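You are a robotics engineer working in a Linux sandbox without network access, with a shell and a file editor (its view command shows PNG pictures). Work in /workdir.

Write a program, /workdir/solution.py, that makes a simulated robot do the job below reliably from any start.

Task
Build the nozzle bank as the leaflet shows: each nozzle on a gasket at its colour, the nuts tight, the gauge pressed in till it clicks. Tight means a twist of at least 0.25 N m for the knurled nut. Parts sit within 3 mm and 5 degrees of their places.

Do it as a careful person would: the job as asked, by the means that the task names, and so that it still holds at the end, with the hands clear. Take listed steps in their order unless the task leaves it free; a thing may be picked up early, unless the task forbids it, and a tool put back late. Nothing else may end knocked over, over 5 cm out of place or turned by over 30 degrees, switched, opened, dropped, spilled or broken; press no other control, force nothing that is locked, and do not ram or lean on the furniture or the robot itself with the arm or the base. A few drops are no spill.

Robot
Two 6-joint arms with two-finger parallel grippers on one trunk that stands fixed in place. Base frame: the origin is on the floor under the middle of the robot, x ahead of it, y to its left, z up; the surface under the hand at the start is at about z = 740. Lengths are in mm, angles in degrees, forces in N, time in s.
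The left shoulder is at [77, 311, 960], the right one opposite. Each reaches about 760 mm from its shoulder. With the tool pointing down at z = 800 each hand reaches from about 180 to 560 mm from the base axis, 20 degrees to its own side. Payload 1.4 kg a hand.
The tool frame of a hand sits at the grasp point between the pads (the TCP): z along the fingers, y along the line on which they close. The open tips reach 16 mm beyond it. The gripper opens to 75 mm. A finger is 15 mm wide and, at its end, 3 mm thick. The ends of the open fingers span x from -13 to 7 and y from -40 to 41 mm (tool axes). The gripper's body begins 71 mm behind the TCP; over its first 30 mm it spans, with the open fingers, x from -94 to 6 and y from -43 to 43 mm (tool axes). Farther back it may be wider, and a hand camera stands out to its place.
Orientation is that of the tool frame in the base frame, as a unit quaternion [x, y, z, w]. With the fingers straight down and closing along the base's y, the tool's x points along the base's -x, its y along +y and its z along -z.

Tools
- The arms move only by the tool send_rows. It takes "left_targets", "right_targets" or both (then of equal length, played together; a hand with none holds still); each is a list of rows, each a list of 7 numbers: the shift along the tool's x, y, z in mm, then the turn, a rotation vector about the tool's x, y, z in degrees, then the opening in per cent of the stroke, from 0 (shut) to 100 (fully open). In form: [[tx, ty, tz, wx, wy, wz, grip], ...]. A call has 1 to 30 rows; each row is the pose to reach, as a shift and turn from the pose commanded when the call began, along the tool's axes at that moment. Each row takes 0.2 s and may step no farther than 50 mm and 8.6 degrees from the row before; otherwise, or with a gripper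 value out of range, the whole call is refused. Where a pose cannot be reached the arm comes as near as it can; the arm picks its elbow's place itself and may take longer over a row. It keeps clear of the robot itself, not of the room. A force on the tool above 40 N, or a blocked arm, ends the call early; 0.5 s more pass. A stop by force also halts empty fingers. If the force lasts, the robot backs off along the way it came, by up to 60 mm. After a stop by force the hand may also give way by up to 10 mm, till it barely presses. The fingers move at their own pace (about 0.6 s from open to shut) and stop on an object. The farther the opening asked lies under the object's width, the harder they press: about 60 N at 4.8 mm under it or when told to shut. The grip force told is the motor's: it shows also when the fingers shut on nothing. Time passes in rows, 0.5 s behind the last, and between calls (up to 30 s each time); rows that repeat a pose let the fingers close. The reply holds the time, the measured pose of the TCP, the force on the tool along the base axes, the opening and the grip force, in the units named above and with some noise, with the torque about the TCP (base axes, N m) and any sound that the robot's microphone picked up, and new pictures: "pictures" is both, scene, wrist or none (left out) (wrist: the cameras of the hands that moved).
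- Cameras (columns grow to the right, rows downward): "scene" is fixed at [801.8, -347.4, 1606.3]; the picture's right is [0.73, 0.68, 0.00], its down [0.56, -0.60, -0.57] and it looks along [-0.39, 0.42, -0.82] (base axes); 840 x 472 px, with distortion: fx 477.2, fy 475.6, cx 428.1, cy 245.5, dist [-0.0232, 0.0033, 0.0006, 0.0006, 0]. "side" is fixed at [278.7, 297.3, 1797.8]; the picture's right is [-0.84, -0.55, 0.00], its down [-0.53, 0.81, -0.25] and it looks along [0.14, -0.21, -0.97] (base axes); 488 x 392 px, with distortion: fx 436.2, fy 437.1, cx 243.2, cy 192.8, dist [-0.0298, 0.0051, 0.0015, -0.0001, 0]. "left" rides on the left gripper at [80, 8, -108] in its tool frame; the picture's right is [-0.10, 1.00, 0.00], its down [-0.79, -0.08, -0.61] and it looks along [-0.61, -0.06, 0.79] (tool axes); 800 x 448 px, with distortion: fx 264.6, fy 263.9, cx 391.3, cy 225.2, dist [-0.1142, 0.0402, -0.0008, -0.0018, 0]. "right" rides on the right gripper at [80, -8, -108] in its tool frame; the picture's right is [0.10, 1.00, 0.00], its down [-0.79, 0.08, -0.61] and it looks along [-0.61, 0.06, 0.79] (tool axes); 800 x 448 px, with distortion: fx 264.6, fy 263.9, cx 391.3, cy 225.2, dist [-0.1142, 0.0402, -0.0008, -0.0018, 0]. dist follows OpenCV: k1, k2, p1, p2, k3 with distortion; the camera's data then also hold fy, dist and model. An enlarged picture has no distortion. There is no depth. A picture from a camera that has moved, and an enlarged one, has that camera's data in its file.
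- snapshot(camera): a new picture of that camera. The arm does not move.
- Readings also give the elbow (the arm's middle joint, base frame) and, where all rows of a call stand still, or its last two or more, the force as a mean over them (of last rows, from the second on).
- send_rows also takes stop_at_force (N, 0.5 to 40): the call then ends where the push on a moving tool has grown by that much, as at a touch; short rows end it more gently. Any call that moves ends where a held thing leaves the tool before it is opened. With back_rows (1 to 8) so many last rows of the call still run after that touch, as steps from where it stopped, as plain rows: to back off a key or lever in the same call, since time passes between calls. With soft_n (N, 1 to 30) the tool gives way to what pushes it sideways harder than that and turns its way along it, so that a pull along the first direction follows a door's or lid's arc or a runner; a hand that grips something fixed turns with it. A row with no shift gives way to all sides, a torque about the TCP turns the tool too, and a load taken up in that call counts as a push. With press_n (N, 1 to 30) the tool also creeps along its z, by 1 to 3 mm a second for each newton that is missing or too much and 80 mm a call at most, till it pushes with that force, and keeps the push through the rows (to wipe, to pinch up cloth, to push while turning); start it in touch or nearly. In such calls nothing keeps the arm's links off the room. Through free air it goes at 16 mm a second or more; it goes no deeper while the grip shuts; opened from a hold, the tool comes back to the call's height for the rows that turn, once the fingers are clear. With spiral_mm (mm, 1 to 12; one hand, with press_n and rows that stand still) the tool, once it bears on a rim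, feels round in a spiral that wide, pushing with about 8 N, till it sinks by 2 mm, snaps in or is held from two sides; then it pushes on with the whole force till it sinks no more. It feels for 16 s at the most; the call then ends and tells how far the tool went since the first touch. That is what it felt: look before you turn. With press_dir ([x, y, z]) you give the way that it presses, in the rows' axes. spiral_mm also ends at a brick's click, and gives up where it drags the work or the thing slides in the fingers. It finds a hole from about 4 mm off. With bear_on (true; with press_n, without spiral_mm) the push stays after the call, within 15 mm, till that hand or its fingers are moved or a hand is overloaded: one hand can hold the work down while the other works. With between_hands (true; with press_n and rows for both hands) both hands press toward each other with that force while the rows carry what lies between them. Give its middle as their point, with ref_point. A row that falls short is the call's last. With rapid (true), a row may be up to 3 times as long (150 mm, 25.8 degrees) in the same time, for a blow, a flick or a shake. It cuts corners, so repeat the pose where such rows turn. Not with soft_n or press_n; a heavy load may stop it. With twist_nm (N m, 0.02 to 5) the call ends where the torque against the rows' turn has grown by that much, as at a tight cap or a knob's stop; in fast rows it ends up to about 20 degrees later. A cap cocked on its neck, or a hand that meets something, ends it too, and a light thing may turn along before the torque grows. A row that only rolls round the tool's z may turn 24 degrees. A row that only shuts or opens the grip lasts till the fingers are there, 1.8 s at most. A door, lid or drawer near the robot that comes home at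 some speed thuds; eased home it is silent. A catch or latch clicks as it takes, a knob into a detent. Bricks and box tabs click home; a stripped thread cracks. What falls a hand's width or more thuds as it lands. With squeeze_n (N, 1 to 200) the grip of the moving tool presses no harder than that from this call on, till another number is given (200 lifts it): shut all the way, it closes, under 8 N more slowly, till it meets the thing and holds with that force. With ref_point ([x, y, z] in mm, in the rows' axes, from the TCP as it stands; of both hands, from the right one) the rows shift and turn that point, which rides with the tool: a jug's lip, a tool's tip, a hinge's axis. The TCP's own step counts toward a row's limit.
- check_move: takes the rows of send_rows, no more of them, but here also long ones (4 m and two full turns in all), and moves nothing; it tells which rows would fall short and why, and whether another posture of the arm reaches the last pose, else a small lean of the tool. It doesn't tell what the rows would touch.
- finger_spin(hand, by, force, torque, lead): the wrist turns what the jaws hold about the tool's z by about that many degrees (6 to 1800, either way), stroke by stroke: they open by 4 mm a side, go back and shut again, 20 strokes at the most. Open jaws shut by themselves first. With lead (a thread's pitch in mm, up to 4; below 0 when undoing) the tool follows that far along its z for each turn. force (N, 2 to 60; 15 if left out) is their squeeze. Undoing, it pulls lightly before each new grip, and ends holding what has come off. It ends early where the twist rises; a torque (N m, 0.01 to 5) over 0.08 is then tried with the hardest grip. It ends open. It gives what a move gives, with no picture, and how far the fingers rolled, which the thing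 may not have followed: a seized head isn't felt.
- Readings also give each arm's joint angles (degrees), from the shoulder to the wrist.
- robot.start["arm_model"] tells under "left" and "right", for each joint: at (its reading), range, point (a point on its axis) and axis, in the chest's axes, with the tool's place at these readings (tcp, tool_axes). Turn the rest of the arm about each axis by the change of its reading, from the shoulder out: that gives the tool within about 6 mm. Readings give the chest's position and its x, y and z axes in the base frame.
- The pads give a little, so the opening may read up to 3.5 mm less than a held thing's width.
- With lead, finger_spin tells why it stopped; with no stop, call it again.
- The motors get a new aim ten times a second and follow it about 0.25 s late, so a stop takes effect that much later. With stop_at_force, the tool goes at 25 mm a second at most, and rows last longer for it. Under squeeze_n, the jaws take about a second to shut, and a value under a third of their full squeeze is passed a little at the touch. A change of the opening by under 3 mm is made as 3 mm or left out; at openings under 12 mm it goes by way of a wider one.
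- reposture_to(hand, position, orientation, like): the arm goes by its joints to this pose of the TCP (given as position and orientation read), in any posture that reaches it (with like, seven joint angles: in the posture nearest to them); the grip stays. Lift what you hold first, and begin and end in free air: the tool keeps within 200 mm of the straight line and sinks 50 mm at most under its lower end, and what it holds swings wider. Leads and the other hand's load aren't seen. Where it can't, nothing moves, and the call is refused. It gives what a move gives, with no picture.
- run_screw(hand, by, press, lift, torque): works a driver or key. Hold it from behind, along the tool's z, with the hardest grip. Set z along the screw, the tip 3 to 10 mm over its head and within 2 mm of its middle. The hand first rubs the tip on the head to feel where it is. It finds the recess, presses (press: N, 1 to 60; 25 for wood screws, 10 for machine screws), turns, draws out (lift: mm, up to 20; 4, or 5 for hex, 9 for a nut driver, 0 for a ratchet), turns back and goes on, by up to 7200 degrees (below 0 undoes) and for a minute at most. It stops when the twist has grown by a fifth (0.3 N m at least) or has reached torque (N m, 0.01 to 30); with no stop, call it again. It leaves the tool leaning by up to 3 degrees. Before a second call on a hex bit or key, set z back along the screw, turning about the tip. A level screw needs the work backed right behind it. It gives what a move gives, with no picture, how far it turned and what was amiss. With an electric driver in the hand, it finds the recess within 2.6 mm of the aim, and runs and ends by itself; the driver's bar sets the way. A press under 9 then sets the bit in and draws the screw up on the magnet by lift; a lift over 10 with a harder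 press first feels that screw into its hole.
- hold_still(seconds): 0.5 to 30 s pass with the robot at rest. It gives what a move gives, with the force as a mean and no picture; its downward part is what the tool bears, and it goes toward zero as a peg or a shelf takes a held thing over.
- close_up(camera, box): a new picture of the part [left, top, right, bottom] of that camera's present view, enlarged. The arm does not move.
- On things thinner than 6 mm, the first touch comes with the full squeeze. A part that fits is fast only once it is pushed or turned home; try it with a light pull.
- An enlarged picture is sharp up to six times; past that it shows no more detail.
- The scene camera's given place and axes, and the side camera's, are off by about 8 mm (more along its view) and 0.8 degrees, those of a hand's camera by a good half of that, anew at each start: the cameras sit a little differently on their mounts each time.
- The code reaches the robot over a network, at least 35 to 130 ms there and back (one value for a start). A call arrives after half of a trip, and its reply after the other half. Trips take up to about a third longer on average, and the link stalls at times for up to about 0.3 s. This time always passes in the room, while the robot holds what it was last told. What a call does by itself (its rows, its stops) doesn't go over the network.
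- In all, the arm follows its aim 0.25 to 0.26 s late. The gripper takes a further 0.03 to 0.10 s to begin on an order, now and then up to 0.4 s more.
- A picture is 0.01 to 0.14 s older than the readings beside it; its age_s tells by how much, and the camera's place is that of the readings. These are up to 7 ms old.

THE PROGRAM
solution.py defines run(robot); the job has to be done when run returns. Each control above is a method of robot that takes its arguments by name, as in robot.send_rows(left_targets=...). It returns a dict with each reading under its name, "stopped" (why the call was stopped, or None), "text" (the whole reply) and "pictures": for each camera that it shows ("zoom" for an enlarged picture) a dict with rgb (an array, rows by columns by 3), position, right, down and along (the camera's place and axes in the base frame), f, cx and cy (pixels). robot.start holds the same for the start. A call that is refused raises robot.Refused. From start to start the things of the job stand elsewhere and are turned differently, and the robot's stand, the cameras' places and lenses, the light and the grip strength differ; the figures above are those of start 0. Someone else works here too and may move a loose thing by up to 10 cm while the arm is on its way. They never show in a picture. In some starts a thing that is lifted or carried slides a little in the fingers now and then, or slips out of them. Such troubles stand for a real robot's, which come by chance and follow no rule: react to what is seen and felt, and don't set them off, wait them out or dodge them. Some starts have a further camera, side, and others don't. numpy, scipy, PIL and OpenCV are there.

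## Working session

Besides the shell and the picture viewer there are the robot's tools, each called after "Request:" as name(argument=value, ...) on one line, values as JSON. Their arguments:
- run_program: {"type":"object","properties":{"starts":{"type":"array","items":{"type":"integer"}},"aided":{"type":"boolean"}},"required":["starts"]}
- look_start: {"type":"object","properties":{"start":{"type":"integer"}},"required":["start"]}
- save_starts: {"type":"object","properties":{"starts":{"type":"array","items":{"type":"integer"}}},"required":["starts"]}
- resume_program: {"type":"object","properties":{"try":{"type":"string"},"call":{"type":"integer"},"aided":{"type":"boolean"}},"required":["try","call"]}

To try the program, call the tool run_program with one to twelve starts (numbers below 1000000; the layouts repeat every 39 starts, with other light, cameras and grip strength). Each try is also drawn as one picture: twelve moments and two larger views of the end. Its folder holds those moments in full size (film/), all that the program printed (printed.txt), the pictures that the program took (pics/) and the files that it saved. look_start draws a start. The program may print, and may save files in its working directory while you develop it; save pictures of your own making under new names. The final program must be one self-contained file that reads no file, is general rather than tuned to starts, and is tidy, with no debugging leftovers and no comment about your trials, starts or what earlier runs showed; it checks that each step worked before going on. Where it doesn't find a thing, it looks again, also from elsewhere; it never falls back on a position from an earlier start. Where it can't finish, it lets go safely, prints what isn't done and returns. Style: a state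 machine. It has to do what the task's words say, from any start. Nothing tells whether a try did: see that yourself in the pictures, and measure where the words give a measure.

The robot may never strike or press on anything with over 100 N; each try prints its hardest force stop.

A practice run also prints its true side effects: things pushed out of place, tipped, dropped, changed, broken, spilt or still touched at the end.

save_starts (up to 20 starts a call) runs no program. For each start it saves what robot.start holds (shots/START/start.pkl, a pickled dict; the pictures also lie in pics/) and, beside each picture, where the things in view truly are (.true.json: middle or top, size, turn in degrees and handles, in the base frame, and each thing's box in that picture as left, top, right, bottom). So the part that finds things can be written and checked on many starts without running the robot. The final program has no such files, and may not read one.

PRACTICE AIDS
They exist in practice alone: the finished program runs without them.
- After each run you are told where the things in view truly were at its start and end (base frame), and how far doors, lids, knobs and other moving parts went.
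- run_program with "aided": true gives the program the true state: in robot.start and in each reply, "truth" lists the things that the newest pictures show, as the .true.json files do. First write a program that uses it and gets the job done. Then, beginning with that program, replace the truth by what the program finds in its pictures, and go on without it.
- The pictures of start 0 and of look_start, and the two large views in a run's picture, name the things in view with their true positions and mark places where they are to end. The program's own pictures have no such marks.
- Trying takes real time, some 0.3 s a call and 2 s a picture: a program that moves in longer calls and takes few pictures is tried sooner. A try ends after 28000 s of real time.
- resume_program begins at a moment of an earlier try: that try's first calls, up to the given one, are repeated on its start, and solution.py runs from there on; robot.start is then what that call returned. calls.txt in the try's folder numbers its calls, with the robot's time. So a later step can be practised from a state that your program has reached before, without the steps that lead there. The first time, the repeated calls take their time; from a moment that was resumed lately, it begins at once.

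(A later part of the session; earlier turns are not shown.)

```bash
cd /workdir && cat src/h_skills.py
```

```text
# ---------------------------------------------------------------------------- skills

# Where a hand looks from, for the left arm: x, y, z, yaw, tilt and opening.
SURVEY = [(330, 330, 950, -5, 0, 75), (280, 250, 915, -20, -20, 50), (400, 440, 900, 5, 5, 30),
          (520, 380, 920, -10, 22, 70), (470, 260, 900, -40, 25, 60), (330, 90, 890, -50, -10, 40),
          (420, 60, 900, -20, 20, 75), (330, -40, 890, -20, 12, 55), (310, 200, 890, 35, -8, 35)]
SURVEY_SHIFTS = [(0, 0, 0, 0, 0, 0), (-15, 45, 0, 25, -8, 0), (15, -25, 5, -25, 4, 0)]
PARK = (270, 460, 980, 35, 0)
NUT_PITCH, NUT_DOWN = 2.0, 41.5      # the thread's lead, and the height of a nut that is screwed down
SNUG, TIGHT = 0.27, 0.40             # torque readings, which include some 0.1 N m of the wrist's friction
CORNERS = grid([-1, 1], [-1, 1], [-1, 1])


class Lost(Setback):
    """A thing is not where it was thought to be."""


class Overload(Setback):
    """The arm cannot bear its load."""


class Hand:
    """What one arm can do at the bench."""

    def __init__(self, arm, world):
        self.arm, self.world, self.parked = arm, world, False

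    def go(self, tool):
        links, reached = self.arm.solve(tool)
        if not reached:
            raise Setback(f"the {self.arm.name} arm does not reach that far")
        self.parked = False
        self.world.travel(self.arm, links)

    def post(self, x, y, z, yaw, tilt):
        return Pose([x, self.arm.side * y, z], tool_axes(self.arm.side * yaw, tilt))

    def park(self):
        if not self.parked:
            self.go(self.post(*PARK))
            self.parked = True

    # Looking.

    def survey(self, round_number):
        """Views of this arm's side of the bench; the first ones also calibrate the arm."""
        shots = []
        for *place, opening in np.add(SURVEY, SURVEY_SHIFTS[round_number % len(SURVEY_SHIFTS)]):
            tool = self.post(*place)
            if self.arm.solve(tool)[1] and self.world.clearance(tool, 75) > 12:
                self.arm.grip = opening / 0.75
                self.go(tool)
                shots.append(self.arm.shoot())
        if len(self.arm.sightings) < 5:
            self.calibrate(shots)
        return [self.arm.view_of(shot) for shot in shots]

    def calibrate(self, shots):
        arm, board = self.arm, self.world.board.pose
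        arm.find_mount(shots)
        for shot in shots:
            view, count = arm.view_of(shot), len(arm.sightings)
            spread = np.array([15, 15, 10, 3, 3, 4]) * (1 if count == 0 else 0.4 if count < 3 else 0.2)
            matcher = Matcher([Sight(view, STOCKED_BOARD, [(BEAM, Pose())])], view.camera.p)
            fit = matcher.find([board], spread, 500 if count else 2500, 3)
            if fit.score > 0.55 and fit.shown > (0.15 if count else 0.5):
                arm.calibrate(shot, board @ fit.pose.inverse() @ view.camera, fit.information)
        if len(arm.sightings) < 5:
            raise Lost(f"the {arm.name} camera has not found the board")

    def covers(self, thing):
        held = self.arm.held
        return self.world.covers([thing]) + ([(held.shape, self.arm.tool @ held.in_hand)] if held else [])

    def find_block(self, views):
        block = self.world.block
        matcher = Matcher([Sight(view, BLOCK, self.covers(block)) for view in views])
        lean = 0.25 if block.pose.tilt < 1.5 else 2
        fit = matcher.find([block.pose], [2.5, 2.5, 1.5, lean, lean, 1])
        if fit.score < FOUND - 0.07:
            raise Lost("the block is not where it was")
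        self.world.place_block(fit.pose)

    def find_loose(self, part):
        """Looks at a loose part once more."""
        matcher = Matcher([Sight(self.arm.look().crop(part.middle, 50), part.shape, self.covers(part))])
        lean = 1.5 if self.world.at_rest(part.shape, part.pose) else 6
        spin = 6 * (20 < part.pose.tilt < 160)
        fit = matcher.find([part.pose], [4, 4, 0.25 * lean + 0.5, lean, lean, spin])
        if fit.score < FOUND:
            self.world.doubts.append(part.middle)
            raise Lost(f"the {part.name} is not where it was")
        rest = self.world.at_rest(part.shape, fit.pose)
        part.pose = matcher.refine(rest, rest, np.array([3, 3, 0.1, 0.1, 0.1, spin])).pose if rest else fit.pose

    def find_in_hand(self, view):
        """Finds where the held thing sits in the fingers now, and tells whether it did."""
        thing = self.arm.held
        sight = Sight(view.within(self.arm.tool), thing.shape)
        pivot = thing.in_hand(thing.grip.point)
        guesses = [thing.in_hand.moved(np.r_[0, 0, 0, roll * Y], pivot) for roll in (0, -18, 18)]
        fit = Matcher([sight], pivot).find(guesses, [3, 0.5, 3, 2, 7, 2], 600, 3)
        if fit.score > FOUND - 0.07:
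            thing.in_hand = fit.pose
        return fit.score > FOUND - 0.07

    def look_closely(self, *places):
        """A view and an enlarged one of some places on or over the block."""
        wide = self.arm.look()
        return wide, self.arm.zoom(np.vstack([place + 25 * CORNERS for place in places]))

    def inspect(self, port, suspects):
        """Notes which of the suspects, the lowest first, sit on a port as they should."""
        block = self.world.block
        for part in suspects:
            part.port, part.pose = port, part.pose if part.port else Seat(port, part.shape).pose(block)
        middle = Seat(port, NUT).pose(block, 62).p
        wide, close = self.look_closely(middle)
        self.find_block([wide, close.crop(middle, 60)])
        for part in reversed(suspects):
            covered = part.shape is GASKET and any(other.pose is not None for other in suspects[1:])
            if not covered and not self.sits(part, close):
                part.pose, part.port, part.fast = self.find_cocked(part, close), None, False

    def sits(self, part, view):
        """Whether the view shows a part on its port, level and at the right height."""
        block, seat = self.world.block, Seat(part.port, part.shape)
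        matcher = Matcher([Sight(view.crop(part.middle, 42, 4), part.shape, self.covers(part))])
        guess = seat.pose(block, 44.5 if part.shape is NUT else None)
        fit = matcher.find([guess], [0.15, 0.15, 3, 1.5, 1.5, 0])
        off = seat.pose(block).inverse() @ fit.pose
        low, high = {GASKET: (-1.8, 6), NUT: (-9, 3.5), GAUGE: (-3.5, 6)}.get(part.shape, (-3, 3.5))
        if fit.score < FOUND or norm(off.p[:2]) > 2 or off.tilt > 6 or not low < off.p[2] < high:
            return False
        height = seat.height + off.p[2]
        part.pose = seat.pose(block, np.clip(height, NUT_DOWN, seat.height) if part.shape is NUT else None)
        part.fast &= height < (NUT_DOWN if part.shape is NUT else seat.height) + 3.3
        return True

    def find_cocked(self, part, view):
        """The pose of a part that hangs askew on its port, if it does."""
        block, seat = self.world.block, Seat(part.port, part.shape)
        view = view.crop(seat.pose(block, seat.entry)(part.shape.middle), 50)
        guesses = [seat.pose(block, height) @ Pose(R=turn(tilt * heading(towards)))
                   for height in np.arange(seat.entry, seat.height, -12) - 3
                   for tilt, towards in [(0, 0), *product([20], range(0, 360, 60))]]
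        fit = Matcher([Sight(view, part.shape, self.covers(part))]).find(guesses, [2, 2, 2.5, 7, 7, 0], 400, 4)
        off = seat.pose(block).inverse() @ fit.pose
        bare_boss = part.shape is GASKET and off.tilt < 8
        return fit.pose if fit.score > FOUND and norm(off.p[:2]) < 10 and off.p[2] > 1.5 and not bare_boss else None

    # Taking and letting go.

    def tool_for(self, pose, like):
        """The tool pose, close to another, that has the held thing stand at a pose."""
        in_hand = self.arm.held.in_hand
        axes = swing(like.R @ in_hand.axis, pose.axis) @ like.R
        return Pose(pose.p - axes @ in_hand.p, axes)

    def holding(self):
        held = self.arm.held
        return bool(held) and self.arm.grip == 0 and -4 < self.arm.opening - held.grip.width < 3.5

    def check_hold(self):
        if not self.holding():
            raise Lost(f"the {self.arm.held.name} is not in the fingers")

    def reach_round(self, thing, tool):
        """Brings the open fingers round a thing, after a last look at it."""
        arm, grip, planned = self.arm, thing.grip, thing.pose
        arm.grip = grip.opening / 0.75
        self.go(tool.shifted(-LOOK_BACK * tool.axis))
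        if thing.shape is BLOCK or thing.port:
            self.find_block([arm.look()])
        else:
            self.find_loose(thing)
        if norm(thing.pose(grip.point) - planned(grip.point)) > 12 or angle(planned.axis, thing.pose.axis) > 14:
            raise Setback(f"the {thing.name} stands a little differently")
        axes = swing(planned.axis, thing.pose.axis) @ tool.R
        tool = Pose(thing.pose(grip.point) - axes @ grip.pad, axes)
        for leeway in (0, 1, 2):
            arm.settle(tool.shifted(-grip.above * tool.axis), -12 * tool.axis, 1.1, grip.pad)
            arm.slide(tool, 4)
            miss = tool.inverse()(arm.tool(grip.pad)) - grip.pad
            if (abs(miss) - leeway < [3, 3.5, 3.5]).all():
                return tool
        raise Lost(f"the fingers do not get round the {thing.name}")

    def take(self, thing, tool):
        arm, grip = self.arm, thing.grip
        self.reach_round(thing, tool)
        arm.set_opening(0, squeeze_n=grip.squeeze)
        in_hand = arm.tool.inverse() @ thing.pose
        thing.in_hand = in_hand.shifted(-in_hand(grip.point)[1] * Y)
        arm.held, thing.port = thing, None
        self.check_hold()

    def pick(self, part, tool):
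        self.take(part, tool)
        self.arm.slide(self.arm.tool.shifted(self.world.way_out(part) * Z), 5)
        self.check_hold()

    def let_go(self):
        arm, thing = self.arm, self.arm.held
        pose, thing.in_hand, arm.held, arm.load = arm.tool @ thing.in_hand, None, None, 0.0
        if thing.shape is BLOCK:
            self.world.place_block(pose)
        else:
            thing.pose = pose
        arm.set_opening(thing.grip.opening)

    def step_back(self):
        tool = self.arm.tool
        self.arm.slide(tool.shifted(-LOOK_BACK * tool.axis), 6)

    def set_down(self, tool):
        """Stands or lays the held part on the bench, with the tool about at that pose."""
        arm, part = self.arm, self.arm.held
        self.go(tool.shifted(22 * Z))
        self.check_hold()
        self.find_in_hand(arm.look().crop((arm.tool @ part.in_hand)(part.shape.middle), 45))
        pose = tool @ part.in_hand
        if pose.tilt < 25:
            upright = self.tool_for(Pose(pose.p), tool)
            tool = upright if arm.solve(upright)[1] and self.world.clearance(upright, arm.opening) > 0 else tool
            pose = tool @ part.in_hand
        arm.slide(tool.shifted(self.world.grounded(part.shape, pose).p - pose.p - 3 * Z), 3, hold=2)
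        self.let_go()
        self.step_back()
        tilt = min(part.shape.rests, key=lambda rest: abs(rest - part.pose.tilt))
        part.pose = self.world.rest(part.shape, part.middle, tilt, azimuth(part.pose.axis))
        self.find_loose(part)

    # Work on the block.

    def insert(self, seat, like):
        """Lowers the held part over its guide, and tells whether it is caught there."""
        arm, part, block = self.arm, self.arm.held, self.world.block
        self.go(self.tool_for(seat.pose(block, seat.entry + 16), like))
        self.check_hold()
        held, place = (arm.tool @ part.in_hand)(part.shape.middle), seat.pose(block).p
        wide, close = self.look_closely(held, place)
        if not self.find_in_hand(close.crop(held, 40, 4)):
            raise Setback(f"the {part.name} does not sit in the fingers as it should")
        self.find_block([wide, close.crop(place, 60)])
        arm.settle(self.tool_for(seat.pose(block, seat.entry + 4), like), 12 * Z, 0.65, part.in_hand.p)
        goal = self.tool_for(seat.pose(block, seat.height + 0.6 * part.grip.give - 1), like)
        arm.slide(goal, 3)
        for radius in (1.5, 2.5):
            if self.height_on_block() > seat.caught:
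                circle = goal.shifted(radius * heading(np.arange(0, 721, 60)) * (np.arange(13) < 12)[:, None])
                arm.follow(arm.solve(circle, np.tile(arm.links, (13, 1)))[0], -radius * Z)
        return self.height_on_block() <= seat.caught

    def height_on_block(self):
        return (self.world.block.pose.inverse() @ self.arm.tool @ self.arm.held.in_hand).p[2]

    def seat_part(self, seat, like):
        arm, part = self.arm, self.arm.held
        arm.heard = ""
        for _ in range(3):
            if self.insert(seat, like):
                break
            arm.slide(arm.tool.shifted((seat.entry + 16 - self.height_on_block()) * Z), 5)
        else:
            raise Setback(f"the {part.name} does not go on")
        part.fast = part.shape is GAUGE and self.press()
        self.let_go()
        self.step_back()
        self.check_port(seat.port, part)

    def check_port(self, port, newcomer=None):
        suspects = [part for part in self.world.parts if part.port == port or part is newcomer]
        self.inspect(port, suspects)
        for part in suspects:
            if not part.port:
                raise (Lost if part.pose is None else Setback)(f"the {part.name} does not sit on its place")

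    def press(self):
        """Pushes the held gauge down, harder and harder, and tells whether it clicked."""
        arm, force = self.arm, 0
        goal = arm.straight(arm.tool.shifted(-3 * Z), 5)[-1]
        while force < 32 and not self.clicked():
            arm.follow([goal] * 5, -np.linspace(force, force + 8, 6)[1:, None] * Z)
            force += 8
        arm.follow([arm.links] * 6, -np.linspace(force, 0, 7)[1:, None] * Z)
        return self.clicked()

    def clicked(self):
        return "snap" in self.arm.heard or "click" in self.arm.heard

    def swung(self, tool, nut, first, last):
        """Link angles that take the tool round the nut, from one clockwise turn to another."""
        turns = np.linspace(first, last, int(abs(last - first) / 6.6) + 2)[1:]
        path, reached = self.arm.solve(tool.moved(np.outer(turns, np.r_[0, 0, 0, -Z]), nut.pose.p))
        if not reached.all():
            raise Setback(f"the {self.arm.name} arm has no room to turn the nut")
        return path

    def stroke(self, nut, span, squeeze):
        """Turns the nut piece by piece till it resists; tells the angle and the last torque."""
        arm = self.arm
        arm.set_opening(0, squeeze_n=squeeze)
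        if abs(arm.opening - GRIPS[NUT].width) > 3:
            raise Setback("the fingers have missed the nut")
        start, turned = arm.tool, 0.0
        for end in np.linspace(20, span, int(span / 55) + 2):
            arm.follow(self.swung(start, nut, turned, end), -3 * Z)
            turned, torque = end, arm.reply[f"{arm.name}_moment"][2]
            if torque > SNUG:
                break
        arm.set_opening(GRIPS[NUT].opening)
        return turned, torque

    def tighten(self, nut, tool, span):
        """Screws a nut down stroke by stroke, till a fresh, firm grip no longer turns it."""
        arm, block, seat = self.arm, self.world.block, Seat(nut.port, NUT)
        tool, torque = self.reach_round(nut, tool), 0.0
        for count in range(int(1500 / span) + 4):
            turned, torque = self.stroke(nut, span, 35 if torque > SNUG or count * span > 1300 else 24)
            nut.fast = turned < 25 and torque > TIGHT
            if nut.fast:
                break
            sunk = min(turned * NUT_PITCH / 360, (nut.pose.p - seat.pose(block, NUT_DOWN).p)[2])
            nut.pose, tool = nut.pose.shifted(-sunk * Z), tool.shifted(-sunk * Z)
            back = self.swung(tool.shifted(6 * Z), nut, turned, 0)
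            arm.follow([*back, *arm.straight(tool, 3.5, back[-1])], learn=True)
        self.step_back()
        self.check_port(nut.port)
        if not nut.fast:
            raise Setback("the nut has not come tight")

    # The block.

    def slide_block(self, tool):
        """Draws the held block over the bench, easing its weight and leaning against its friction."""
        arm = self.arm
        tool = Pose(np.r_[tool.p[:2], arm.tool.p[2]], tool.R)
        path = arm.straight(tool, 5)
        shares = np.r_[np.linspace(0.2, 1, 5), np.ones(len(path)), np.linspace(0.8, 0, 5)]
        push = 6 * Z + 5 * unit(tool.p - arm.tool.p)
        arm.follow([*[arm.links] * 5, *path, *[path[-1]] * 5], shares[:, None] * push)
        self.check_hold()
        self.leave_block()

    def lift_block(self, height):
        """Takes up the block's weight and raises it, at first only a little, to see that it comes."""
        arm, start = self.arm, self.arm.tool
        goal, arm.load = start.shifted((height - self.world.block.pose.p[2]) * Z), BLOCK_WEIGHT
        path = np.vstack([[arm.links] * 6, arm.straight(start.shifted(28 * Z), 4)])
        arm.follow(path, (np.arange(1, len(path) + 1) / 6 - 1).clip(None, 0)[:, None] * arm.load * Z)
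        if arm.tool.p[2] < start.p[2] + 4:
            raise Overload("the block is too heavy at this reach")
        arm.follow(arm.straight(goal, 4, path[-1]))
        self.check_hold()
        self.find_in_hand(arm.look())
        arm.load += np.clip(0.2 * (goal.p - arm.tool.p)[2], 0, 4)

    def carry_block(self, station, like, height):
        arm = self.arm
        arm.slide(self.tool_for(station.shifted((height - TABLE_Z) * Z), like), 10)
        self.check_hold()
        self.find_in_hand(arm.look())
        upright = self.tool_for(station, like)
        links, reached = arm.solve(upright)
        self.lower_block(upright if reached and arm.clears_itself(links, arm.opening) else like)

    def lower_block(self, tool):
        """Lowers the block, and hands its weight over to the bench before letting go."""
        arm = self.arm
        path = arm.straight(tool.shifted(-3 * Z), 4)
        shares = np.r_[np.zeros(len(path)), np.linspace(0, 1, 8)]
        arm.follow([*path, *[path[-1]] * 8], -shares[:, None] * arm.load * Z)
        self.leave_block()

    def leave_block(self):
        self.let_go()
        self.step_back()
        pose = self.world.block.pose
        self.world.place_block(self.world.grounded(BLOCK, level(*pose.p, pose.yaw)))
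        self.find_block([self.arm.look()])

    def put_down_here(self):
        """Lowers whatever is held straight down, till it rests on something, and lets go."""
        arm, thing = self.arm, self.arm.held
        tool = arm.tool.shifted(-self.world.way_down(thing, arm.tool @ thing.in_hand) * Z)
        if thing.shape is BLOCK:
            return self.lower_block(tool)
        arm.slide(tool, 4)
        self.let_go()
        self.step_back()
```

```bash
cd /workdir && cat src/i_job.py dev_rec.py dev_job.py mk.sh; sed -n 20,200p v/mon.txt | grep -A4 '^03' | grep -v '^--' | awk '{print $1,$2,$3,$4}' | head -70
```

```text
# ---------------------------------------------------------------------------- the job

MOST_SETBACKS, MOST_IN_A_ROW = 40, 7


class Job:
    """The state machine. Each state is a method that returns the next one, or None at the end."""

    def __init__(self, robot):
        self.robot, self.arms = robot, [Arm(robot, name) for name in ("left", "right")]
        self.world = self.planner = self.hand = self.part = self.seat = self.transfer = self.station = None
        self.hands, self.candidates, self.setbacks = [], [], Counter()
        self.surveys = self.recoveries = 0
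        self.lost = self.inspected = False

    def run(self):
        state = self.find_bench
        while state:
            try:
                state = state()
            except (Setback, self.robot.Refused) as setback:
                print(f"Setback: {setback}")
                state = self.after(setback, state)
        undone = self.undone()
        print("Not done: " + "; ".join(undone) if undone else "The nozzle bank is built.")

    def after(self, setback, state):
        """The state that follows a setback. Setbacks are counted by what was still undone."""
        stage = len(self.undone())
        self.setbacks[stage] += 1
        self.lost |= isinstance(setback, Lost) or self.setbacks[stage] % 3 == 0
        self.inspected = False
        if isinstance(setback, Overload):
            self.planner.shoulder_limit -= 0.8
        if self.setbacks[stage] > MOST_IN_A_ROW + 3:
            return None
        return self.recover if self.world else self.find_bench

    def out_of_tries(self):
        return self.setbacks[len(self.undone())] >= MOST_IN_A_ROW or sum(self.setbacks.values()) >= MOST_SETBACKS

    def steps(self):
        """The leaflet's steps that are still to do, in its order: what to do, with which parts, where."""
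        world = self.world
        ports = sorted(PORT_X, key=lambda port: -world.block.pose([PORT_X[port], 0, 0])[1])
        wanted = [(world.gaskets, port) for port in ports]
        wanted += [([nozzle for nozzle in world.nozzles if nozzle.shape is NOZZLES[port]], port) for port in ports]
        wanted += [(world.nuts, port) for port in ports]
        steps = [("put on", parts, port) for parts, port in wanted if not any(p.port == port for p in parts)]
        steps += [("tighten", world.nuts, port) for port in ports if not any(n.port == port and n.fast for n in world.nuts)]
        return steps + [("press in", [world.gauge], "gauge")] * (not world.gauge.fast)

    def undone(self):
        if not self.world or self.world.block.pose is None:
            return ["find the block, and all that follows"]
        return [f"{action} the {parts[0].name} at the {port} port" for action, parts, port in self.steps()]

    def use(self, arm):
        """The hand of that arm, with the other one out of its way."""
        for hand in self.hands:
            if hand.arm is not arm:
                self.hand = hand
                hand.park()
        self.hand = self.hands[self.arms.index(arm)]
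        return self.hand

    def plan_any(self, parts, seat, avoid=()):
        """Plans the next move of the first of these parts that can be moved."""
        for self.part in parts:
            self.transfer = self.planner.next_transfer(self.part, seat, avoid)
            if self.transfer:
                return True
        return False

    def take_block(self):
        self.world.block.grip = BOSS_GRIPS[self.transfer.port]
        self.use(self.transfer.arm).take(self.world.block, self.transfer.take)
        return self.hand

    # States.

    def find_bench(self):
        cameras = [name for name in ("scene", "side") if name in self.robot.start["pictures"]]
        camera = cameras[sum(self.setbacks.values()) % len(cameras)]
        reply = self.robot.snapshot(camera=camera) if self.setbacks else self.robot.start
        fit = find_board(View.of(reply["pictures"][camera]))
        if fit.score < FOUND:
            raise Lost(f"the {camera} camera does not show the board")
        self.set_up(level(*fit.pose.p[:2], BOARD_Z, fit.pose.yaw))
        return self.survey

    def set_up(self, board):
        self.world = World(board)
        self.planner = Planner(self.world, self.arms)
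        self.hands = [Hand(arm, self.world) for arm in self.arms]

    def survey(self):
        """Looks over the whole bench for the block and the loose parts."""
        world = self.world
        self.surveys += 1
        search = Search(world, [view for arm in self.arms for view in self.use(arm).survey(self.surveys - 1)])
        search.beam()
        fit = search.block()
        if fit.score < FOUND - 0.07:
            raise Lost("the block is nowhere to be seen")
        world.place_block(fit.pose)
        loose = [part for part in world.parts if not part.port]
        for part in loose:
            part.pose = None
        search.parts(loose)
        self.lost = False
        return self.inspect if self.surveys > 1 and self.planner.block_is_handy() else self.choose

    def inspect(self):
        """Looks at every port that has parts on it, or that a missing part may have landed on."""
        world = self.world
        for port in (*PORT_X, "gauge"):
            seated = [part for part in world.parts if part.port == port]
            due = [parts for _, parts, place in self.steps() if place == port][:1]
            strays = [part for parts in due for part in parts if part.pose is None][:1]
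            view = (seated or strays) and self.planner.lookout(port)
            if view:
                hand = self.use(view[0])
                hand.arm.grip = GRIPS[NUT].opening / 0.75
                hand.go(view[1])
                hand.inspect(port, [part for part in world.parts if part in seated + strays])
                if any(part.pose is None for part in seated):
                    raise Lost(f"a part has left the {port} port")
        self.inspected = True
        return self.choose

    def choose(self):
        """Picks the next step in the leaflet's order."""
        steps = self.steps()
        if not steps:
            return self.finish if self.inspected else self.inspect
        self.inspected = False
        if not self.planner.block_is_handy():
            return self.plan_block
        action, self.candidates, port = steps[0]
        self.seat = Seat(port, self.candidates[0].shape)
        if action == "tighten":
            self.part = next(nut for nut in self.candidates if nut.port == port)
            return self.tighten
        return self.plan_part

    def plan_block(self):
        """Finds how to bring the block into easy reach: carried, or at first slid nearer."""
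        planner = self.planner
        for places, plan, state in ((planner.stations(), planner.block_transfer, self.fetch_block),
                                    (planner.slideways(), planner.block_slide, self.slide_block)):
            for self.station, blockers in places:
                self.transfer = plan(self.station)
                if self.transfer and not blockers:
                    return state
                if self.transfer and self.plan_any(blockers[:1], None, [Thing("station", BLOCK, self.station)]):
                    return self.pick
        raise Lost("there is no way to fetch the block")

    def slide_block(self):
        self.take_block().slide_block(self.transfer.put)
        return self.choose

    def fetch_block(self):
        hand, height = self.take_block(), self.planner.carry_height(self.station)
        hand.lift_block(height)
        hand.carry_block(self.station, self.transfer.put, height)
        return self.choose

    def plan_part(self):
        """Finds how to bring a part to its seat. Whatever lies on that seat comes first."""
        place, loose = self.seat.pose(self.world.block).p, self.world.loose()
        on_seat = [part for part in loose if norm((part.middle - place)[:2]) < 34]
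        free = [part for part in self.candidates if part in loose or part.port == self.seat.port]
        if not free:
            raise Lost(f"no {self.candidates[0].name} has been found")
        free.sort(key=lambda part: (part not in on_seat, -part.middle[1]))
        if self.plan_any([part for part in on_seat if part not in free], None) or self.plan_any(free, self.seat):
            return self.pick
        self.world.doubts += [part.middle for part in free]
        raise Lost(f"there is no way to take the {free[0].name}")

    def pick(self):
        self.use(self.transfer.arm).pick(self.part, self.transfer.take)
        return self.fit if self.transfer.seat else self.set_down

    def set_down(self):
        self.hand.set_down(self.transfer.put)
        return self.choose

    def fit(self):
        self.hand.seat_part(self.seat, self.transfer.put)
        return self.choose

    def tighten(self):
        stroke = self.planner.spin(self.part)
        if not stroke:
            raise Lost("there is no room to turn the nut")
        self.use(stroke[0]).tighten(self.part, *stroke[1:])
        return self.choose

    def recover(self):
        """Frees the hand that was at work. What it holds is put away, or failing that put down."""
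        hand, arm = self.hand, self.hand.arm
        self.recoveries += 1
        if hand.holding() and self.recoveries < 4:
            tool = self.recoveries == 1 and arm.held.shape is not BLOCK and self.planner.put_away(arm)
            if tool:
                arm.back_off(self.world.way_out(arm.held))
                hand.set_down(tool)
            else:
                self.lost |= arm.held.shape is not BLOCK
                hand.put_down_here()
        else:
            if arm.held:
                self.lost = True
                hand.let_go()
            elif arm.grip == 0:
                arm.set_opening(arm.opening + 13)
        arm.back_off(30 if arm.tool.p[2] < 850 else 2)
        self.recoveries = 0
        return self.finish if self.out_of_tries() else self.survey if self.lost else self.choose

    def finish(self):
        for self.hand in self.hands:
            self.hand.park()


def run(robot):
    Job(robot).run()
# ---- development recorder
import pickle, time
np.set_printoptions(precision=1,suppress=True,linewidth=220)
class Recorder:
    def __init__(s,robot):
        s._r=robot; s.start=robot.start; s.Refused=robot.Refused; s.log=[]; s.truth=robot.start.get('truth'); s._add('start',{},robot.start)
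    def _add(s,name,kw,r):
        d={a:b for a,b in r.items() if a!='pictures'}
        d['pictures']={c:{a:(cv2.imencode('.png',b[...,::-1])[1] if a=='rgb' else b) for a,b in p.items()} for c,p in r.get('pictures',{}).items()}
        d['call']=name; d['kw']=kw; s.log.append(d)
        if r.get('truth'): s.truth=r['truth']
    def __getattr__(s,name):
        def call(**kw):
            try: r=getattr(s._r,name)(**kw)
            except s.Refused as e: s.log.append(dict(call=name,kw=kw,refused=str(e))); raise
            s._add(name,kw,r); return r
        return call
    def save(s): pickle.dump(s.log,open('log.pkl','wb'))
# ---- development hooks
import traceback
def _wrap(cls,name,after=None,before=None):
    f=getattr(cls,name)
    def g(s,*a,**k):
        if before: before(s,*a,**k)
        r=f(s,*a,**k)
        if after: after(s,r,*a,**k)
        return r
    g.__name__=name; setattr(cls,name,g)
R_=[None]; NOTES=[]
def note(*a):
    t=' '.join(str(x) for x in a); NOTES.append(f"{len(R_[0].log)-1+K0[0]} {t}")
def keep(**k): R_[0].log.append(dict(call='keep',**k)) if 0 else R_[0].log[-1].setdefault('keep',[]).append(k)
NAMES={BLOCK:'block',NUT:'nut',GASKET:'gasket',GAUGE:'gauge',BEAM:'beam',STOCKED_BOARD:'board',**{v:k for k,v in NOZZLES.items()}}
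def _cov(cs): return [(NAMES.get(sh) or 2*sh.half,p.p,p.R) for sh,p in cs]
def _view(v):
    d=dict(focal=v.focal,centre=v.centre,dist=v.distortion,cam=(v.camera.p,v.camera.R),covers=_cov(v.covers),rgb=cv2.imencode('.png',v.image.rgb)[1] if v.image.size[0]!=800 else None,size=v.image.size)
    if hasattr(v,'whole'): d['whole']=_view(v.whole)
    return d
def _find(s,r,guesses,spread,*a,**k):
    n=NAMES.get(s.sights[0].shape)
    if QUIET[0] or r.pose is None: return
    note('  fit',n,f'{r.score:.2f} {r.shown:.2f}',r.pose.minus(guesses[0]))
    keep(shape=n,pose=(r.pose.p,r.pose.R),guess=(guesses[0].p,guesses[0].R),score=r.score,spread=spread,sights=[(_view(x.view),_cov(x.covers)) for x in s.sights])
QUIET=[0]
_wrap(Matcher,'find',_find)
def _q(v):
    def f(*a,**k): QUIET[0]=v
    return f
_wrap(Search,'parts',_q(0),_q(1)); _wrap(Hand,'calibrate',_q(0),_q(1))
_wrap(Arm,'settle',lambda s,r,g,*a,**k: note('  settle',g.minus(s.tool)))
_wrap(Arm,'set_opening',lambda s,r,o,**k: note('  shut',s.opening,s.reply[s.name+'_finger_force']) if o==0 else 0)
_wrap(Hand,'stroke',lambda s,r,nut,span,sq: note('  stroke',sq,np.round(r,2).tolist(),s.arm.tool(GRIPS[NUT].pad)-nut.pose(GRIPS[NUT].point)))
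_wrap(Hand,'sits',lambda s,r,p,v: note('  sits',p.name,p.port,r,p.fast))
_wrap(Hand,'press',lambda s,r: note('  press',r,s.height_on_block()))
_wrap(Hand,'lift_block',lambda s,r,h: note('  lifted',h,(s.arm.tool@s.arm.held.in_hand).p,round((s.arm.tool@s.arm.held.in_hand).tilt,1),s.arm.q,s.arm.load))
_wrap(Hand,'insert',lambda s,r,seat,like: note('  insert',seat.port,r,(seat.pose(s.world.block).inverse()@s.arm.tool@s.arm.held.in_hand).p))
_wrap(Hand,'reach_round',lambda s,r,t,tool: note('  round',s.arm.name,t.name,round(180-tool.tilt),s.arm.tool.inverse()(t.pose(t.grip.point))-t.grip.pad))
for _n in ('survey','inspect','slide_block','fetch_block','pick','set_down','fit','tighten','recover','finish'):
    _wrap(Job,_n,None,lambda s,_n=_n: note(_n.upper(),getattr(getattr(s,'part',0),'name','') if _n!='survey' else ''))
_wrap(Job,'survey',lambda s,r: note('  missing',[p.name for p in s.world.parts if p.pose is None],[len(a.sightings) for a in s.arms]))
_wrap(Hand,'leave_block',lambda s,r: note('  left block',s.world.block.pose.p,round(s.world.block.pose.yaw)))
_wrap(Job,'take_block',lambda s,r: note('  to',s.station.p,round(s.station.yaw)))
MOST_IN_A_ROW,MOST_SETBACKS=3,7
ARMF=('mount','errors','sightings','friction','trim','play','grip','load','q','aim','opening')
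def _pk(v): return ('P',np.array(v.p),np.array(v.R)) if isinstance(v,Pose) else v
def _un(v): return Pose(v[1],v[2]) if isinstance(v,tuple) and len(v)==3 and isinstance(v[0],str) else v
def _things(w): return [w.board,w.block,*w.fixtures,*w.parts]
def _save(job):
    st=dict(start={k:ST0[0][k] for k in ('arm_model','chest position')},arms=[{f:_pk(getattr(a,f)) for f in ARMF} for a in job.arms],
            things=[{k:_pk(v) for k,v in vars(t).items() if k not in ('shape','grip')} for t in _things(job.world)],parked=[h.parked for h in job.hands])
    pickle.dump(st,open(f'state_{len(R_[0].log)-1+K0[0]}.pkl','wb'))
_wrap(Job,'choose',None,_save)
ST0=[None]; K0=[0]
def _resume(robot):
    st=pickle.loads(RESUME[1]); K0[0]=RESUME[0]; robot.start={**robot.start,**st['start']}; ST0[0]=robot.start
    job=Job(robot)
    for a,d in zip(job.arms,st['arms']):
        for f,v in d.items(): setattr(a,f,_un(v))
    def begin():
        job.set_up(_un(st['things'][0]['pose']))
        for t,d in zip(_things(job.world),st['things']):
            for f,v in d.items(): setattr(t,f,_un(v))
        for h,p in zip(job.hands,st['parked']): h.parked=p
        job.hand=job.hands[0]; job.surveys=1
        return job.choose
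    job.find_bench=begin
    return job
_print=print
def print(*a): note('!!',*a); _print(len(R_[0].log)-1+K0[0],*a)
def run(robot):
    robot=R_[0]=Recorder(robot)
    ST0[0]=robot.start
    try: (_resume(robot) if 'RESUME' in globals() else Job(robot)).run()
    except Exception: _print(traceback.format_exc()[-1200:])
    finally: robot.save(); open('notes.txt','w').write('\n'.join(NOTES))
#!/bin/bash
# mk.sh            dev build
# mk.sh RUN CALL   dev build that resumes
cd /workdir; python3 build.py dev_rec.py dev_job.py
if [ -n "$1" ]; then python3 -c "
import glob,base64
f=glob.glob('runs/$1*/state_$2.pkl')[0]
open('solution.py','a').write('\nimport base64\nRESUME=($2,base64.b64decode(%r))\n'%base64.b64encode(open(f,'rb').read()))"; fi
python3 -c "import ast;ast.parse(open('/workdir/solution.py').read())"
03:17:21   
Mem: 3984 351 3247
RSS %CPU TIME COMMAND
13424 0.2 00:01:06 /process_api
03:17:41   
Mem: 3984 789 2783
RSS %CPU TIME COMMAND
03:18:01   
Mem: 3984 723 2880
RSS %CPU TIME COMMAND
03:18:21   
Mem: 3984 732 2906
RSS %CPU TIME COMMAND
03:18:41   
Mem: 3984 1502 2130
RSS %CPU TIME COMMAND
03:19:01   
Mem: 3984 1156 2461
RSS %CPU TIME COMMAND
03:19:22   
Mem: 3984 1141 2537
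RSS %CPU TIME COMMAND
03:19:42   
Mem: 3984 1207 2498
RSS %CPU TIME COMMAND
03:20:02   
Mem: 3984 2010 1752
RSS %CPU TIME COMMAND
03:20:22   
Mem: 3984 3899 84
RSS %CPU TIME COMMAND
03:33:37   
Mem: 3984 1488 2566
RSS %CPU TIME COMMAND
03:33:57   
Mem: 3984 823 3225
RSS %CPU TIME COMMAND
03:34:17   
Mem: 3984 1617 2406
RSS %CPU TIME COMMAND
03:34:37   
Mem: 3984 2100 1920
RSS %CPU TIME COMMAND
```

```bash
cd /workdir && cat replay.py st.py devlib.py t18.py calls.py show.py kp.py; sed -n 1,14p src/c_vision.py
```

```text
"""replay(run, hook): runs that try's own solution.py against its log"""
import pickle,cv2,types,numpy as np,os,sys
from dv import load
class Stop(BaseException): pass
class Fake:
    class Refused(Exception): pass
    def __init__(s,L,upto,each): s.L=L; s.start=L[0]; s.k=0; s.upto=upto; s.each=each
    def __getattr__(s,name):
        def call(**kw):
            if s.each: s.each(s.k)
            if s.k>=s.upto or s.k+1>=len(s.L): raise Stop()
            s.k+=1; d=s.L[s.k]; assert d['call']==name,(s.k,name,d['call'])
            if 'refused' in d: raise s.Refused(d['refused'])
            return d
        return call
def module(run):
    src=open(f'{run}/solution.py').read().split('# ---- development recorder')[0]
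    M=types.ModuleType('rsol'); sys.modules['rsol']=M; exec(compile(src,'rsol','exec'),M.__dict__); return M
def replay(run,upto,each=None,M=None):
    M=M or module(run); L=load(f'{run}/log.pkl'); R=Fake(L,upto,None); job=M.Job(R)
    if each: R.each=lambda k: each(k,job,M,L)
    try: job.run()
    except Stop: pass
    return job,M,L
from devlib import *
class FR:
    def __init__(s,st): s.start=st
    class Refused(Exception): pass
def _un(v): return Pose(v[1],v[2]) if isinstance(v,tuple) and len(v)==3 and isinstance(v[0],str) else v
def state(run,k):
    st=pickle.load(open(glob.glob(f'runs/{run}*/state_{k}.pkl')[0],'rb'))
    s0=pickle.load(open('shots/0/start.pkl','rb')); job=Job(FR({**s0,**st['start']}))
    for a,d in zip(job.arms,st['arms']):
        for f,v in d.items(): setattr(a,f,_un(v))
    job.set_up(_un(st['things'][0]['pose'])); w=job.world
    for t,d in zip([w.board,w.block,*w.fixtures,*w.parts],st['things']):
        for f,v in d.items(): setattr(t,f,_un(v))
    return job
def rundir(run): return glob.glob(f'runs/{run}*')[0]
def views(job,L,a,b):
    out=[]
    for d in L[a:b+1]:
        if 'left_position' not in d: continue
        for arm in job.arms:
            arm.take(d)
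            if arm.name in d['pictures']: arm.shot=Shot(d['pictures'][arm.name],arm.q,arm.play,arm.opening); out.append(arm.view_of(arm.shot))
    return out
import build,pickle,json,glob,time,sys
open('/workdir/sol.py','w').write(build.source())
from sol import *
import sol
from dv import load
from mont import mont
from lay import truth
np.set_printoptions(precision=2,suppress=True,linewidth=200)
def overlay(m,pose,sc=2,text=None,im=None,col=(255,0,255)):
    m=m.sights[0] if hasattr(m,'sights') else m
    v=m.view
    if im is None: im=cv2.resize(v.image.rgb[...,::-1],None,fx=sc,fy=sc,interpolation=cv2.INTER_CUBIC)
    for u in v.project(m.outline(pose)[0]): cv2.circle(im,tuple(np.round(((u+.5)*sc-.5)*8).astype(int)),9,col,-1,cv2.LINE_AA,3)
    if text: cv2.putText(im,text,(3,13),0,.45,(0,0,0),3); cv2.putText(im,text,(3,13),0,.45,(255,255,255),1)
    return im
def board_truth(T):
    b=[t for t in T if 'board' in t['name']]
    if b: return level(*b[0]['centre'][:2],748,b[0]['yaw']+90)
    g=np.array([t['centre'] for t in T if 'gasket' in t['name']]); g=g[np.argsort(-g[:,1])]; yaw=azimuth(g[0]-g[-1])-90
    return level(*(g.mean(0)-about(Z,yaw)@np.mean(BoardShape.POSTS,0))[:2],748,yaw)
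from st import *
import sys
run=sys.argv[1]; L=load(rundir(run)+'/log.pkl')
for a,k in zip(*[map(int,sys.argv[2:])]*2*1) if 0 else [tuple(map(int,x.split(':'))) for x in sys.argv[2:]]:
    j=state(run,k); w=j.world; V=views(j,L,a,a+38)[:18]; S=Search(w,V); t0=time.time()
    f=S.block(); print(run,a,len(V),'block',round(f.score,2),f.pose.p,round(f.pose.tilt,1)); w.place_block(f.pose)
    loose=[p for p in w.parts if not p.port]
    for p in loose: p.pose=None
    log=[]; part=S.part
    def P(shape,spot,fallen):
        r=part(shape,spot,fallen)
        if r.pose is not None: log.append((r.score,shape,r))
        return r
    S.part=P; S.parts(loose)
    for p in loose: print('  ',p.name,None if p.pose is None else (p.middle.round(),round(p.pose.tilt),[round(s,2) for s,sh,r in log if sh is p.shape and norm(r.pose(sh.middle)-p.middle)<6][:3]))
    others=sorted([(round(s,2),[n.name for n in w.parts if n.shape is sh][0],r.pose.p.round().tolist(),round(r.pose.tilt)) for s,sh,r in log if not S.taken(r.pose(sh.middle))],reverse=True)[:4]
    print('   others',others,round(time.time()-t0),'s',flush=True)
import pickle,sys,numpy as np
from devlib import *
from aims import aims
def dump(run,name,a,b):
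    L=pickle.load(open(glob.glob(f'runs/{run}*')[0]+'/log.pkl','rb'))
    for d in L: d.setdefault('pictures',{})
    arm,out=aims([d for d in L],name)
    np.set_printoptions(precision=1)
    for k,A,q in out:
        if a<=k<=b:
            d=L[k]; print(k,len(A),'q',q,'aim-q',A[-1]-q,'p',d[name+'_position'],'F',d[name+'_force'],'M',d[name+'_moment'],'w',d[name+'_grip_width'],(d['stopped'] or '')[:50],d.get('heard') or '')
if __name__=='__main__':
    for s in sys.argv[1:]:
        run,name,a,b=s.split(':'); print('==',s); dump(run,name,int(a),int(b))
"""show.py RUNDIR k1 k2 ... : montage of the pictures at those calls"""
import sys,glob,pickle,cv2,numpy as np
from mont import mont
def pics(run,ks):
    L=pickle.load(open(glob.glob(f'runs/{run}*')[0]+'/log.pkl','rb')); out=[]
    for k in ks:
        for c,p in L[k].get('pictures',{}).items():
            im=cv2.imdecode(p['rgb'],1); im=cv2.resize(im,(800,448)); cv2.putText(im,f'{run} {k} {c}',(4,16),0,.55,(0,0,255),2); out.append(im)
    return out
if __name__=='__main__':
    ims=[]
    for a in sys.argv[1:]:
        run,ks=a.split(':'); ims+=pics(run,map(int,ks.split(',')))
    mont(ims,2 if len(ims)<7 else 3,'v/a.png',0.8 if len(ims)<7 else 0.62)
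"""kp.py RUN:k[:shape] ... overlays of kept fits"""
from kept import *
def over(run,ks,shape=None,cache={}):
    if run not in cache: cache.clear(); cache[run]=load(glob.glob(f'runs/{run}*')[0]+'/log.pkl')
    L=cache[run]; out=[]
    for k in ks:
        for kp in L[k].get('keep',[]):
            if (shape and kp['shape']!=shape) or (not shape and kp['shape']=='block'): continue
            s=sights(kp,L,k)[-1]; n=s.view.image.size[0]
            out.append(overlay(s,Pose(*kp['pose']),400/n if n<500 else 1,f"{run[:3]}/{run[9:]} {k} {kp['shape']} {kp['score']:.2f}"))
    return out
if __name__=='__main__':
    ims=[]
    for a in sys.argv[1:]:
        run,ks,*sh=a.split(':'); ims+=over(run,map(int,ks.split(',')),*sh)
    mont(ims,3 if len(ims)>4 else 2,'v/a.png')


# ---------------------------------------------------------------------------- vision

DIRECTIONS = 8
COLOURS = ("yellow", "red", "green", "blue", "pale", "dark")


def ramp(values, low, high):
    return np.clip((values - low) / (high - low), 0, 1)


def sample(image, pixels):
    pixels = pixels.astype(np.float32)
```

```bash
cd /workdir && grep -v 'fit b\|settle' runs/020_start10/notes.txt | cut -c1-200 | grep -v '  fit \|  shut\|sits .* True' | head -190; cat runs/020_start20/notes.txt | cut -c1-200 | head -40
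```

```text
0 SURVEY 
38   missing [] [9, 9]
38 SLIDE_BLOCK 
46   round left block 28 [-1.9  0.2  2.4]
47   to [503.8  73.3 749.4] 87
51 !! Setback: the block is not where it was
51 RECOVER 
53 SURVEY 
90   missing [] [9, 9]
90 FETCH_BLOCK 
96   round left block 24 [-0.1  0.1  1. ]
97   to [300.  84. 740.] 90
100   lifted 817.0 [510.7  55.3 801.4] 0.9 [ 27.9  48.4  63.5  45.4  79.5 -23.4] 17.861393548721527
106   left block [303.6  74.9 740.6] 89
106 PICK gasket
110   round left gasket 0 [-0.3  0.3 -0.5]
112 FIT gasket
119   insert red False [-0.5 -0.9  6.5]
129   insert red False [-0.3 -0.9  6.1]
140   insert red False [-0.4 -1.5  6.3]
141 !! Setback: the gasket does not go on
141 RECOVER gasket
151 PICK gasket
158   round left gasket 0 [0.7 0.7 4.3]
160 FIT gasket
166   insert red True [-0.6 -0.7  3.1]
170 PICK gasket
174   round left gasket 0 [-0.8  0.4 -0.6]
176 FIT gasket
184   insert green False [-0.3 -1.3  7.5]
196   insert green False [-0.8 -0.4  7.2]
206   insert green False [-0.6 -0.3  7.4]
207 !! Setback: the gasket does not go on
207 RECOVER gasket
217 PICK gasket
223   round left gasket 0 [0.6 0.4 4.4]
225 FIT gasket
232   insert green True [-0.3 -0.3  2.3]
236 PICK gasket
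243   round left gasket 0 [-0.1  0.4  1. ]
245 FIT gasket
254   insert blue False [0.3 0.2 7.2]
264   insert blue False [-0.6 -0.6  6.6]
275   insert blue False [-0.2 -0.7  6.7]
276 !! Setback: the gasket does not go on
276 RECOVER gasket
286 PICK gasket
296   round left gasket 0 [0.7 0.3 5.1]
298 FIT gasket
307   insert blue True [-0.1  0.   3. ]
311 PICK gasket
316   round right gasket 0 [-0.6  1.  -0.1]
318 FIT gasket
327   insert yellow False [-0.1  0.4  6.3]
340   insert yellow False [0.7 0.9 6.1]
349   insert yellow False [0.3 0.1 5.9]
350 !! Setback: the gasket does not go on
350 RECOVER gasket
360 PICK gasket
368   round right gasket 0 [-0.6  0.2  3.8]
370 FIT gasket
379   insert yellow True [0.5 0.1 4.1]
383 PICK red nozzle
388   round left red nozzle 0 [-0.9 -0.7 -0.6]
390 FIT red nozzle
398   insert red True [ 0.  -0.1  0.2]
402 PICK green nozzle
406   round left green nozzle 1 [-0.4  0.6  0.7]
408 SET_DOWN green nozzle
414 PICK green nozzle
420   round left green nozzle 37 [ 0.4  0.7 -0. ]
422 FIT green nozzle
431   insert green True [-0.3 -0.6  0.3]
435 PICK blue nozzle
441   round left blue nozzle 6 [-0.3  0.4 -0.5]
443 FIT blue nozzle
449   insert blue True [-0.6 -0.2  0.6]
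453 PICK yellow nozzle
459   round left yellow nozzle 0 [-0.9  0.2 -1. ]
461 FIT yellow nozzle
467   insert yellow True [-0.2  0.1  0.4]
471 PICK nut
477   round right nut 24 [-1.  -0.1 -0.8]
479 FIT nut
491   insert red True [1.2 0.9 0.1]
495 PICK nut
500   round right nut 0 [ 1.3 -0.2 -0.5]
502 FIT nut
511   insert green True [ 0.8  0.7 -0. ]
515 PICK nut
517 !! Setback: the nut is not where it was
517 RECOVER nut
519 SURVEY 
557   missing [] [9, 9]
557 INSPECT nut
570 PICK nut
576   round right nut 0 [ 0.8  0.5 -0.3]
578 FIT nut
587   insert blue True [ 0.8 -0.1  2.5]
591 PICK nut
595   round right nut 0 [ 1.5 -0.5  1.3]
597 FIT nut
603   insert yellow True [ 0.8 -0.5  0.1]
607 TIGHTEN nut
613   round left nut 0 [ 0.4  0.  -0.2]
621   stroke 24 [220.0, 0.1] [ 1.  -1.2 -3.4]
631   stroke 24 [220.0, 0.11] [-2.8  1.1 -4. ]
641   stroke 24 [220.0, 0.23] [-1.7  0.2 -2.6]
651   stroke 24 [220.0, 0.13] [-4.   0.2 -2.3]
661   stroke 24 [220.0, 0.59] [ 2.1 -2.  -0.8]
666   stroke 35 [20.0, 0.42] [-2.2  2.5 -3.2]
669 TIGHTEN nut
674   round left nut 0 [ 0.2  0.2 -0.6]
682   stroke 24 [230.0, 0.06] [ 0.8 -1.8 -2.2]
692   stroke 24 [230.0, 0.02] [-3.2 -0.4 -2.8]
702   stroke 24 [230.0, 0.07] [ 0.4 -2.2 -2.3]
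712   stroke 24 [230.0, 0.05] [ 0.1 -2.8 -3.7]
722   stroke 24 [230.0, 0.28] [-0.3 -2.7 -1.6]
727   stroke 35 [20.0, 0.44] [-1.3  2.4 -1.9]
730 TIGHTEN nut
734   round left nut 0 [ 0.3 -0.7 -0.7]
742   stroke 24 [220.0, 0.08] [ 2.1 -0.6 -2.4]
752   stroke 24 [220.0, 0.06] [ 1.  -1.4 -1.5]
762   stroke 24 [220.0, 0.08] [ 1.4 -1.1 -2.3]
772   stroke 24 [220.0, 0.07] [ 0.5 -1.4 -2.5]
782   stroke 24 [220.0, 0.39] [ 1.3 -2.6 -3.9]
787   stroke 35 [20.0, 0.49] [ 3.8 -2.3  0.1]
790 TIGHTEN nut
795   round left nut 0 [ 0.2 -0.8 -0.3]
803   stroke 24 [220.0, 0.09] [ 2.1 -1.  -3.6]
813   stroke 24 [220.0, 0.11] [ 1.3 -1.5 -3.4]
823   stroke 24 [220.0, 0.05] [ 1.7 -1.2 -2.5]
833   stroke 24 [220.0, 0.03] [ 1.8 -1.  -3.9]
843   stroke 24 [220.0, 0.36] [ 1.7 -1.2 -3.4]
848   stroke 35 [20.0, 0.35] [-0.1  0.5 -1.2]
852 !! Setback: the left arm was stopped: out of reach
852 RECOVER nut
854 FINISH nut
855 !! Not done: tighten the nut at the yellow port; press in the gauge at the gauge port
0   fit board 0.90 1.00 [-5.5 -0.9 -4.5  0.6 -0.3 -0.4]
0 SURVEY 
38   fit beam 0.84 0.61 [ 0.2  0.9  1.5  0.  -0.  -0.3]
38   fit block 0.08 1.00 [ 6.6 -0.9 -1.6  0.   0.   1.4]
38   fit block 0.08 1.00 [ 2.6  3.2  0.9  1.7 -0.8  1.7]
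38 !! Setback: the block is nowhere to be seen
38 RECOVER 
40 SURVEY 
78   fit beam 0.83 0.58 [ 1.4  0.9  2.5 -0.   0.  -0.3]
78   fit block 0.08 1.00 [ 3.9 -0.2  0.2 -0.1 -0.   2.8]
78   fit block 0.08 1.00 [ 2.7  1.   0.8  1.4 -0.2  3. ]
78 !! Setback: the block is nowhere to be seen
78 RECOVER 
80 SURVEY 
118   fit beam 0.59 0.80 [-0.5  0.7  0.   0.  -0.  -0.2]
118   fit block 0.10 1.00 [ 3.4  5.   1.8  0.   0.  -0. ]
118   fit block 0.10 1.00 [3.  2.  1.6 1.2 0.6 0.9]
118 !! Setback: the block is nowhere to be seen
118 RECOVER 
120 FINISH 
121 !! Not done: find the block, and all that follows
```

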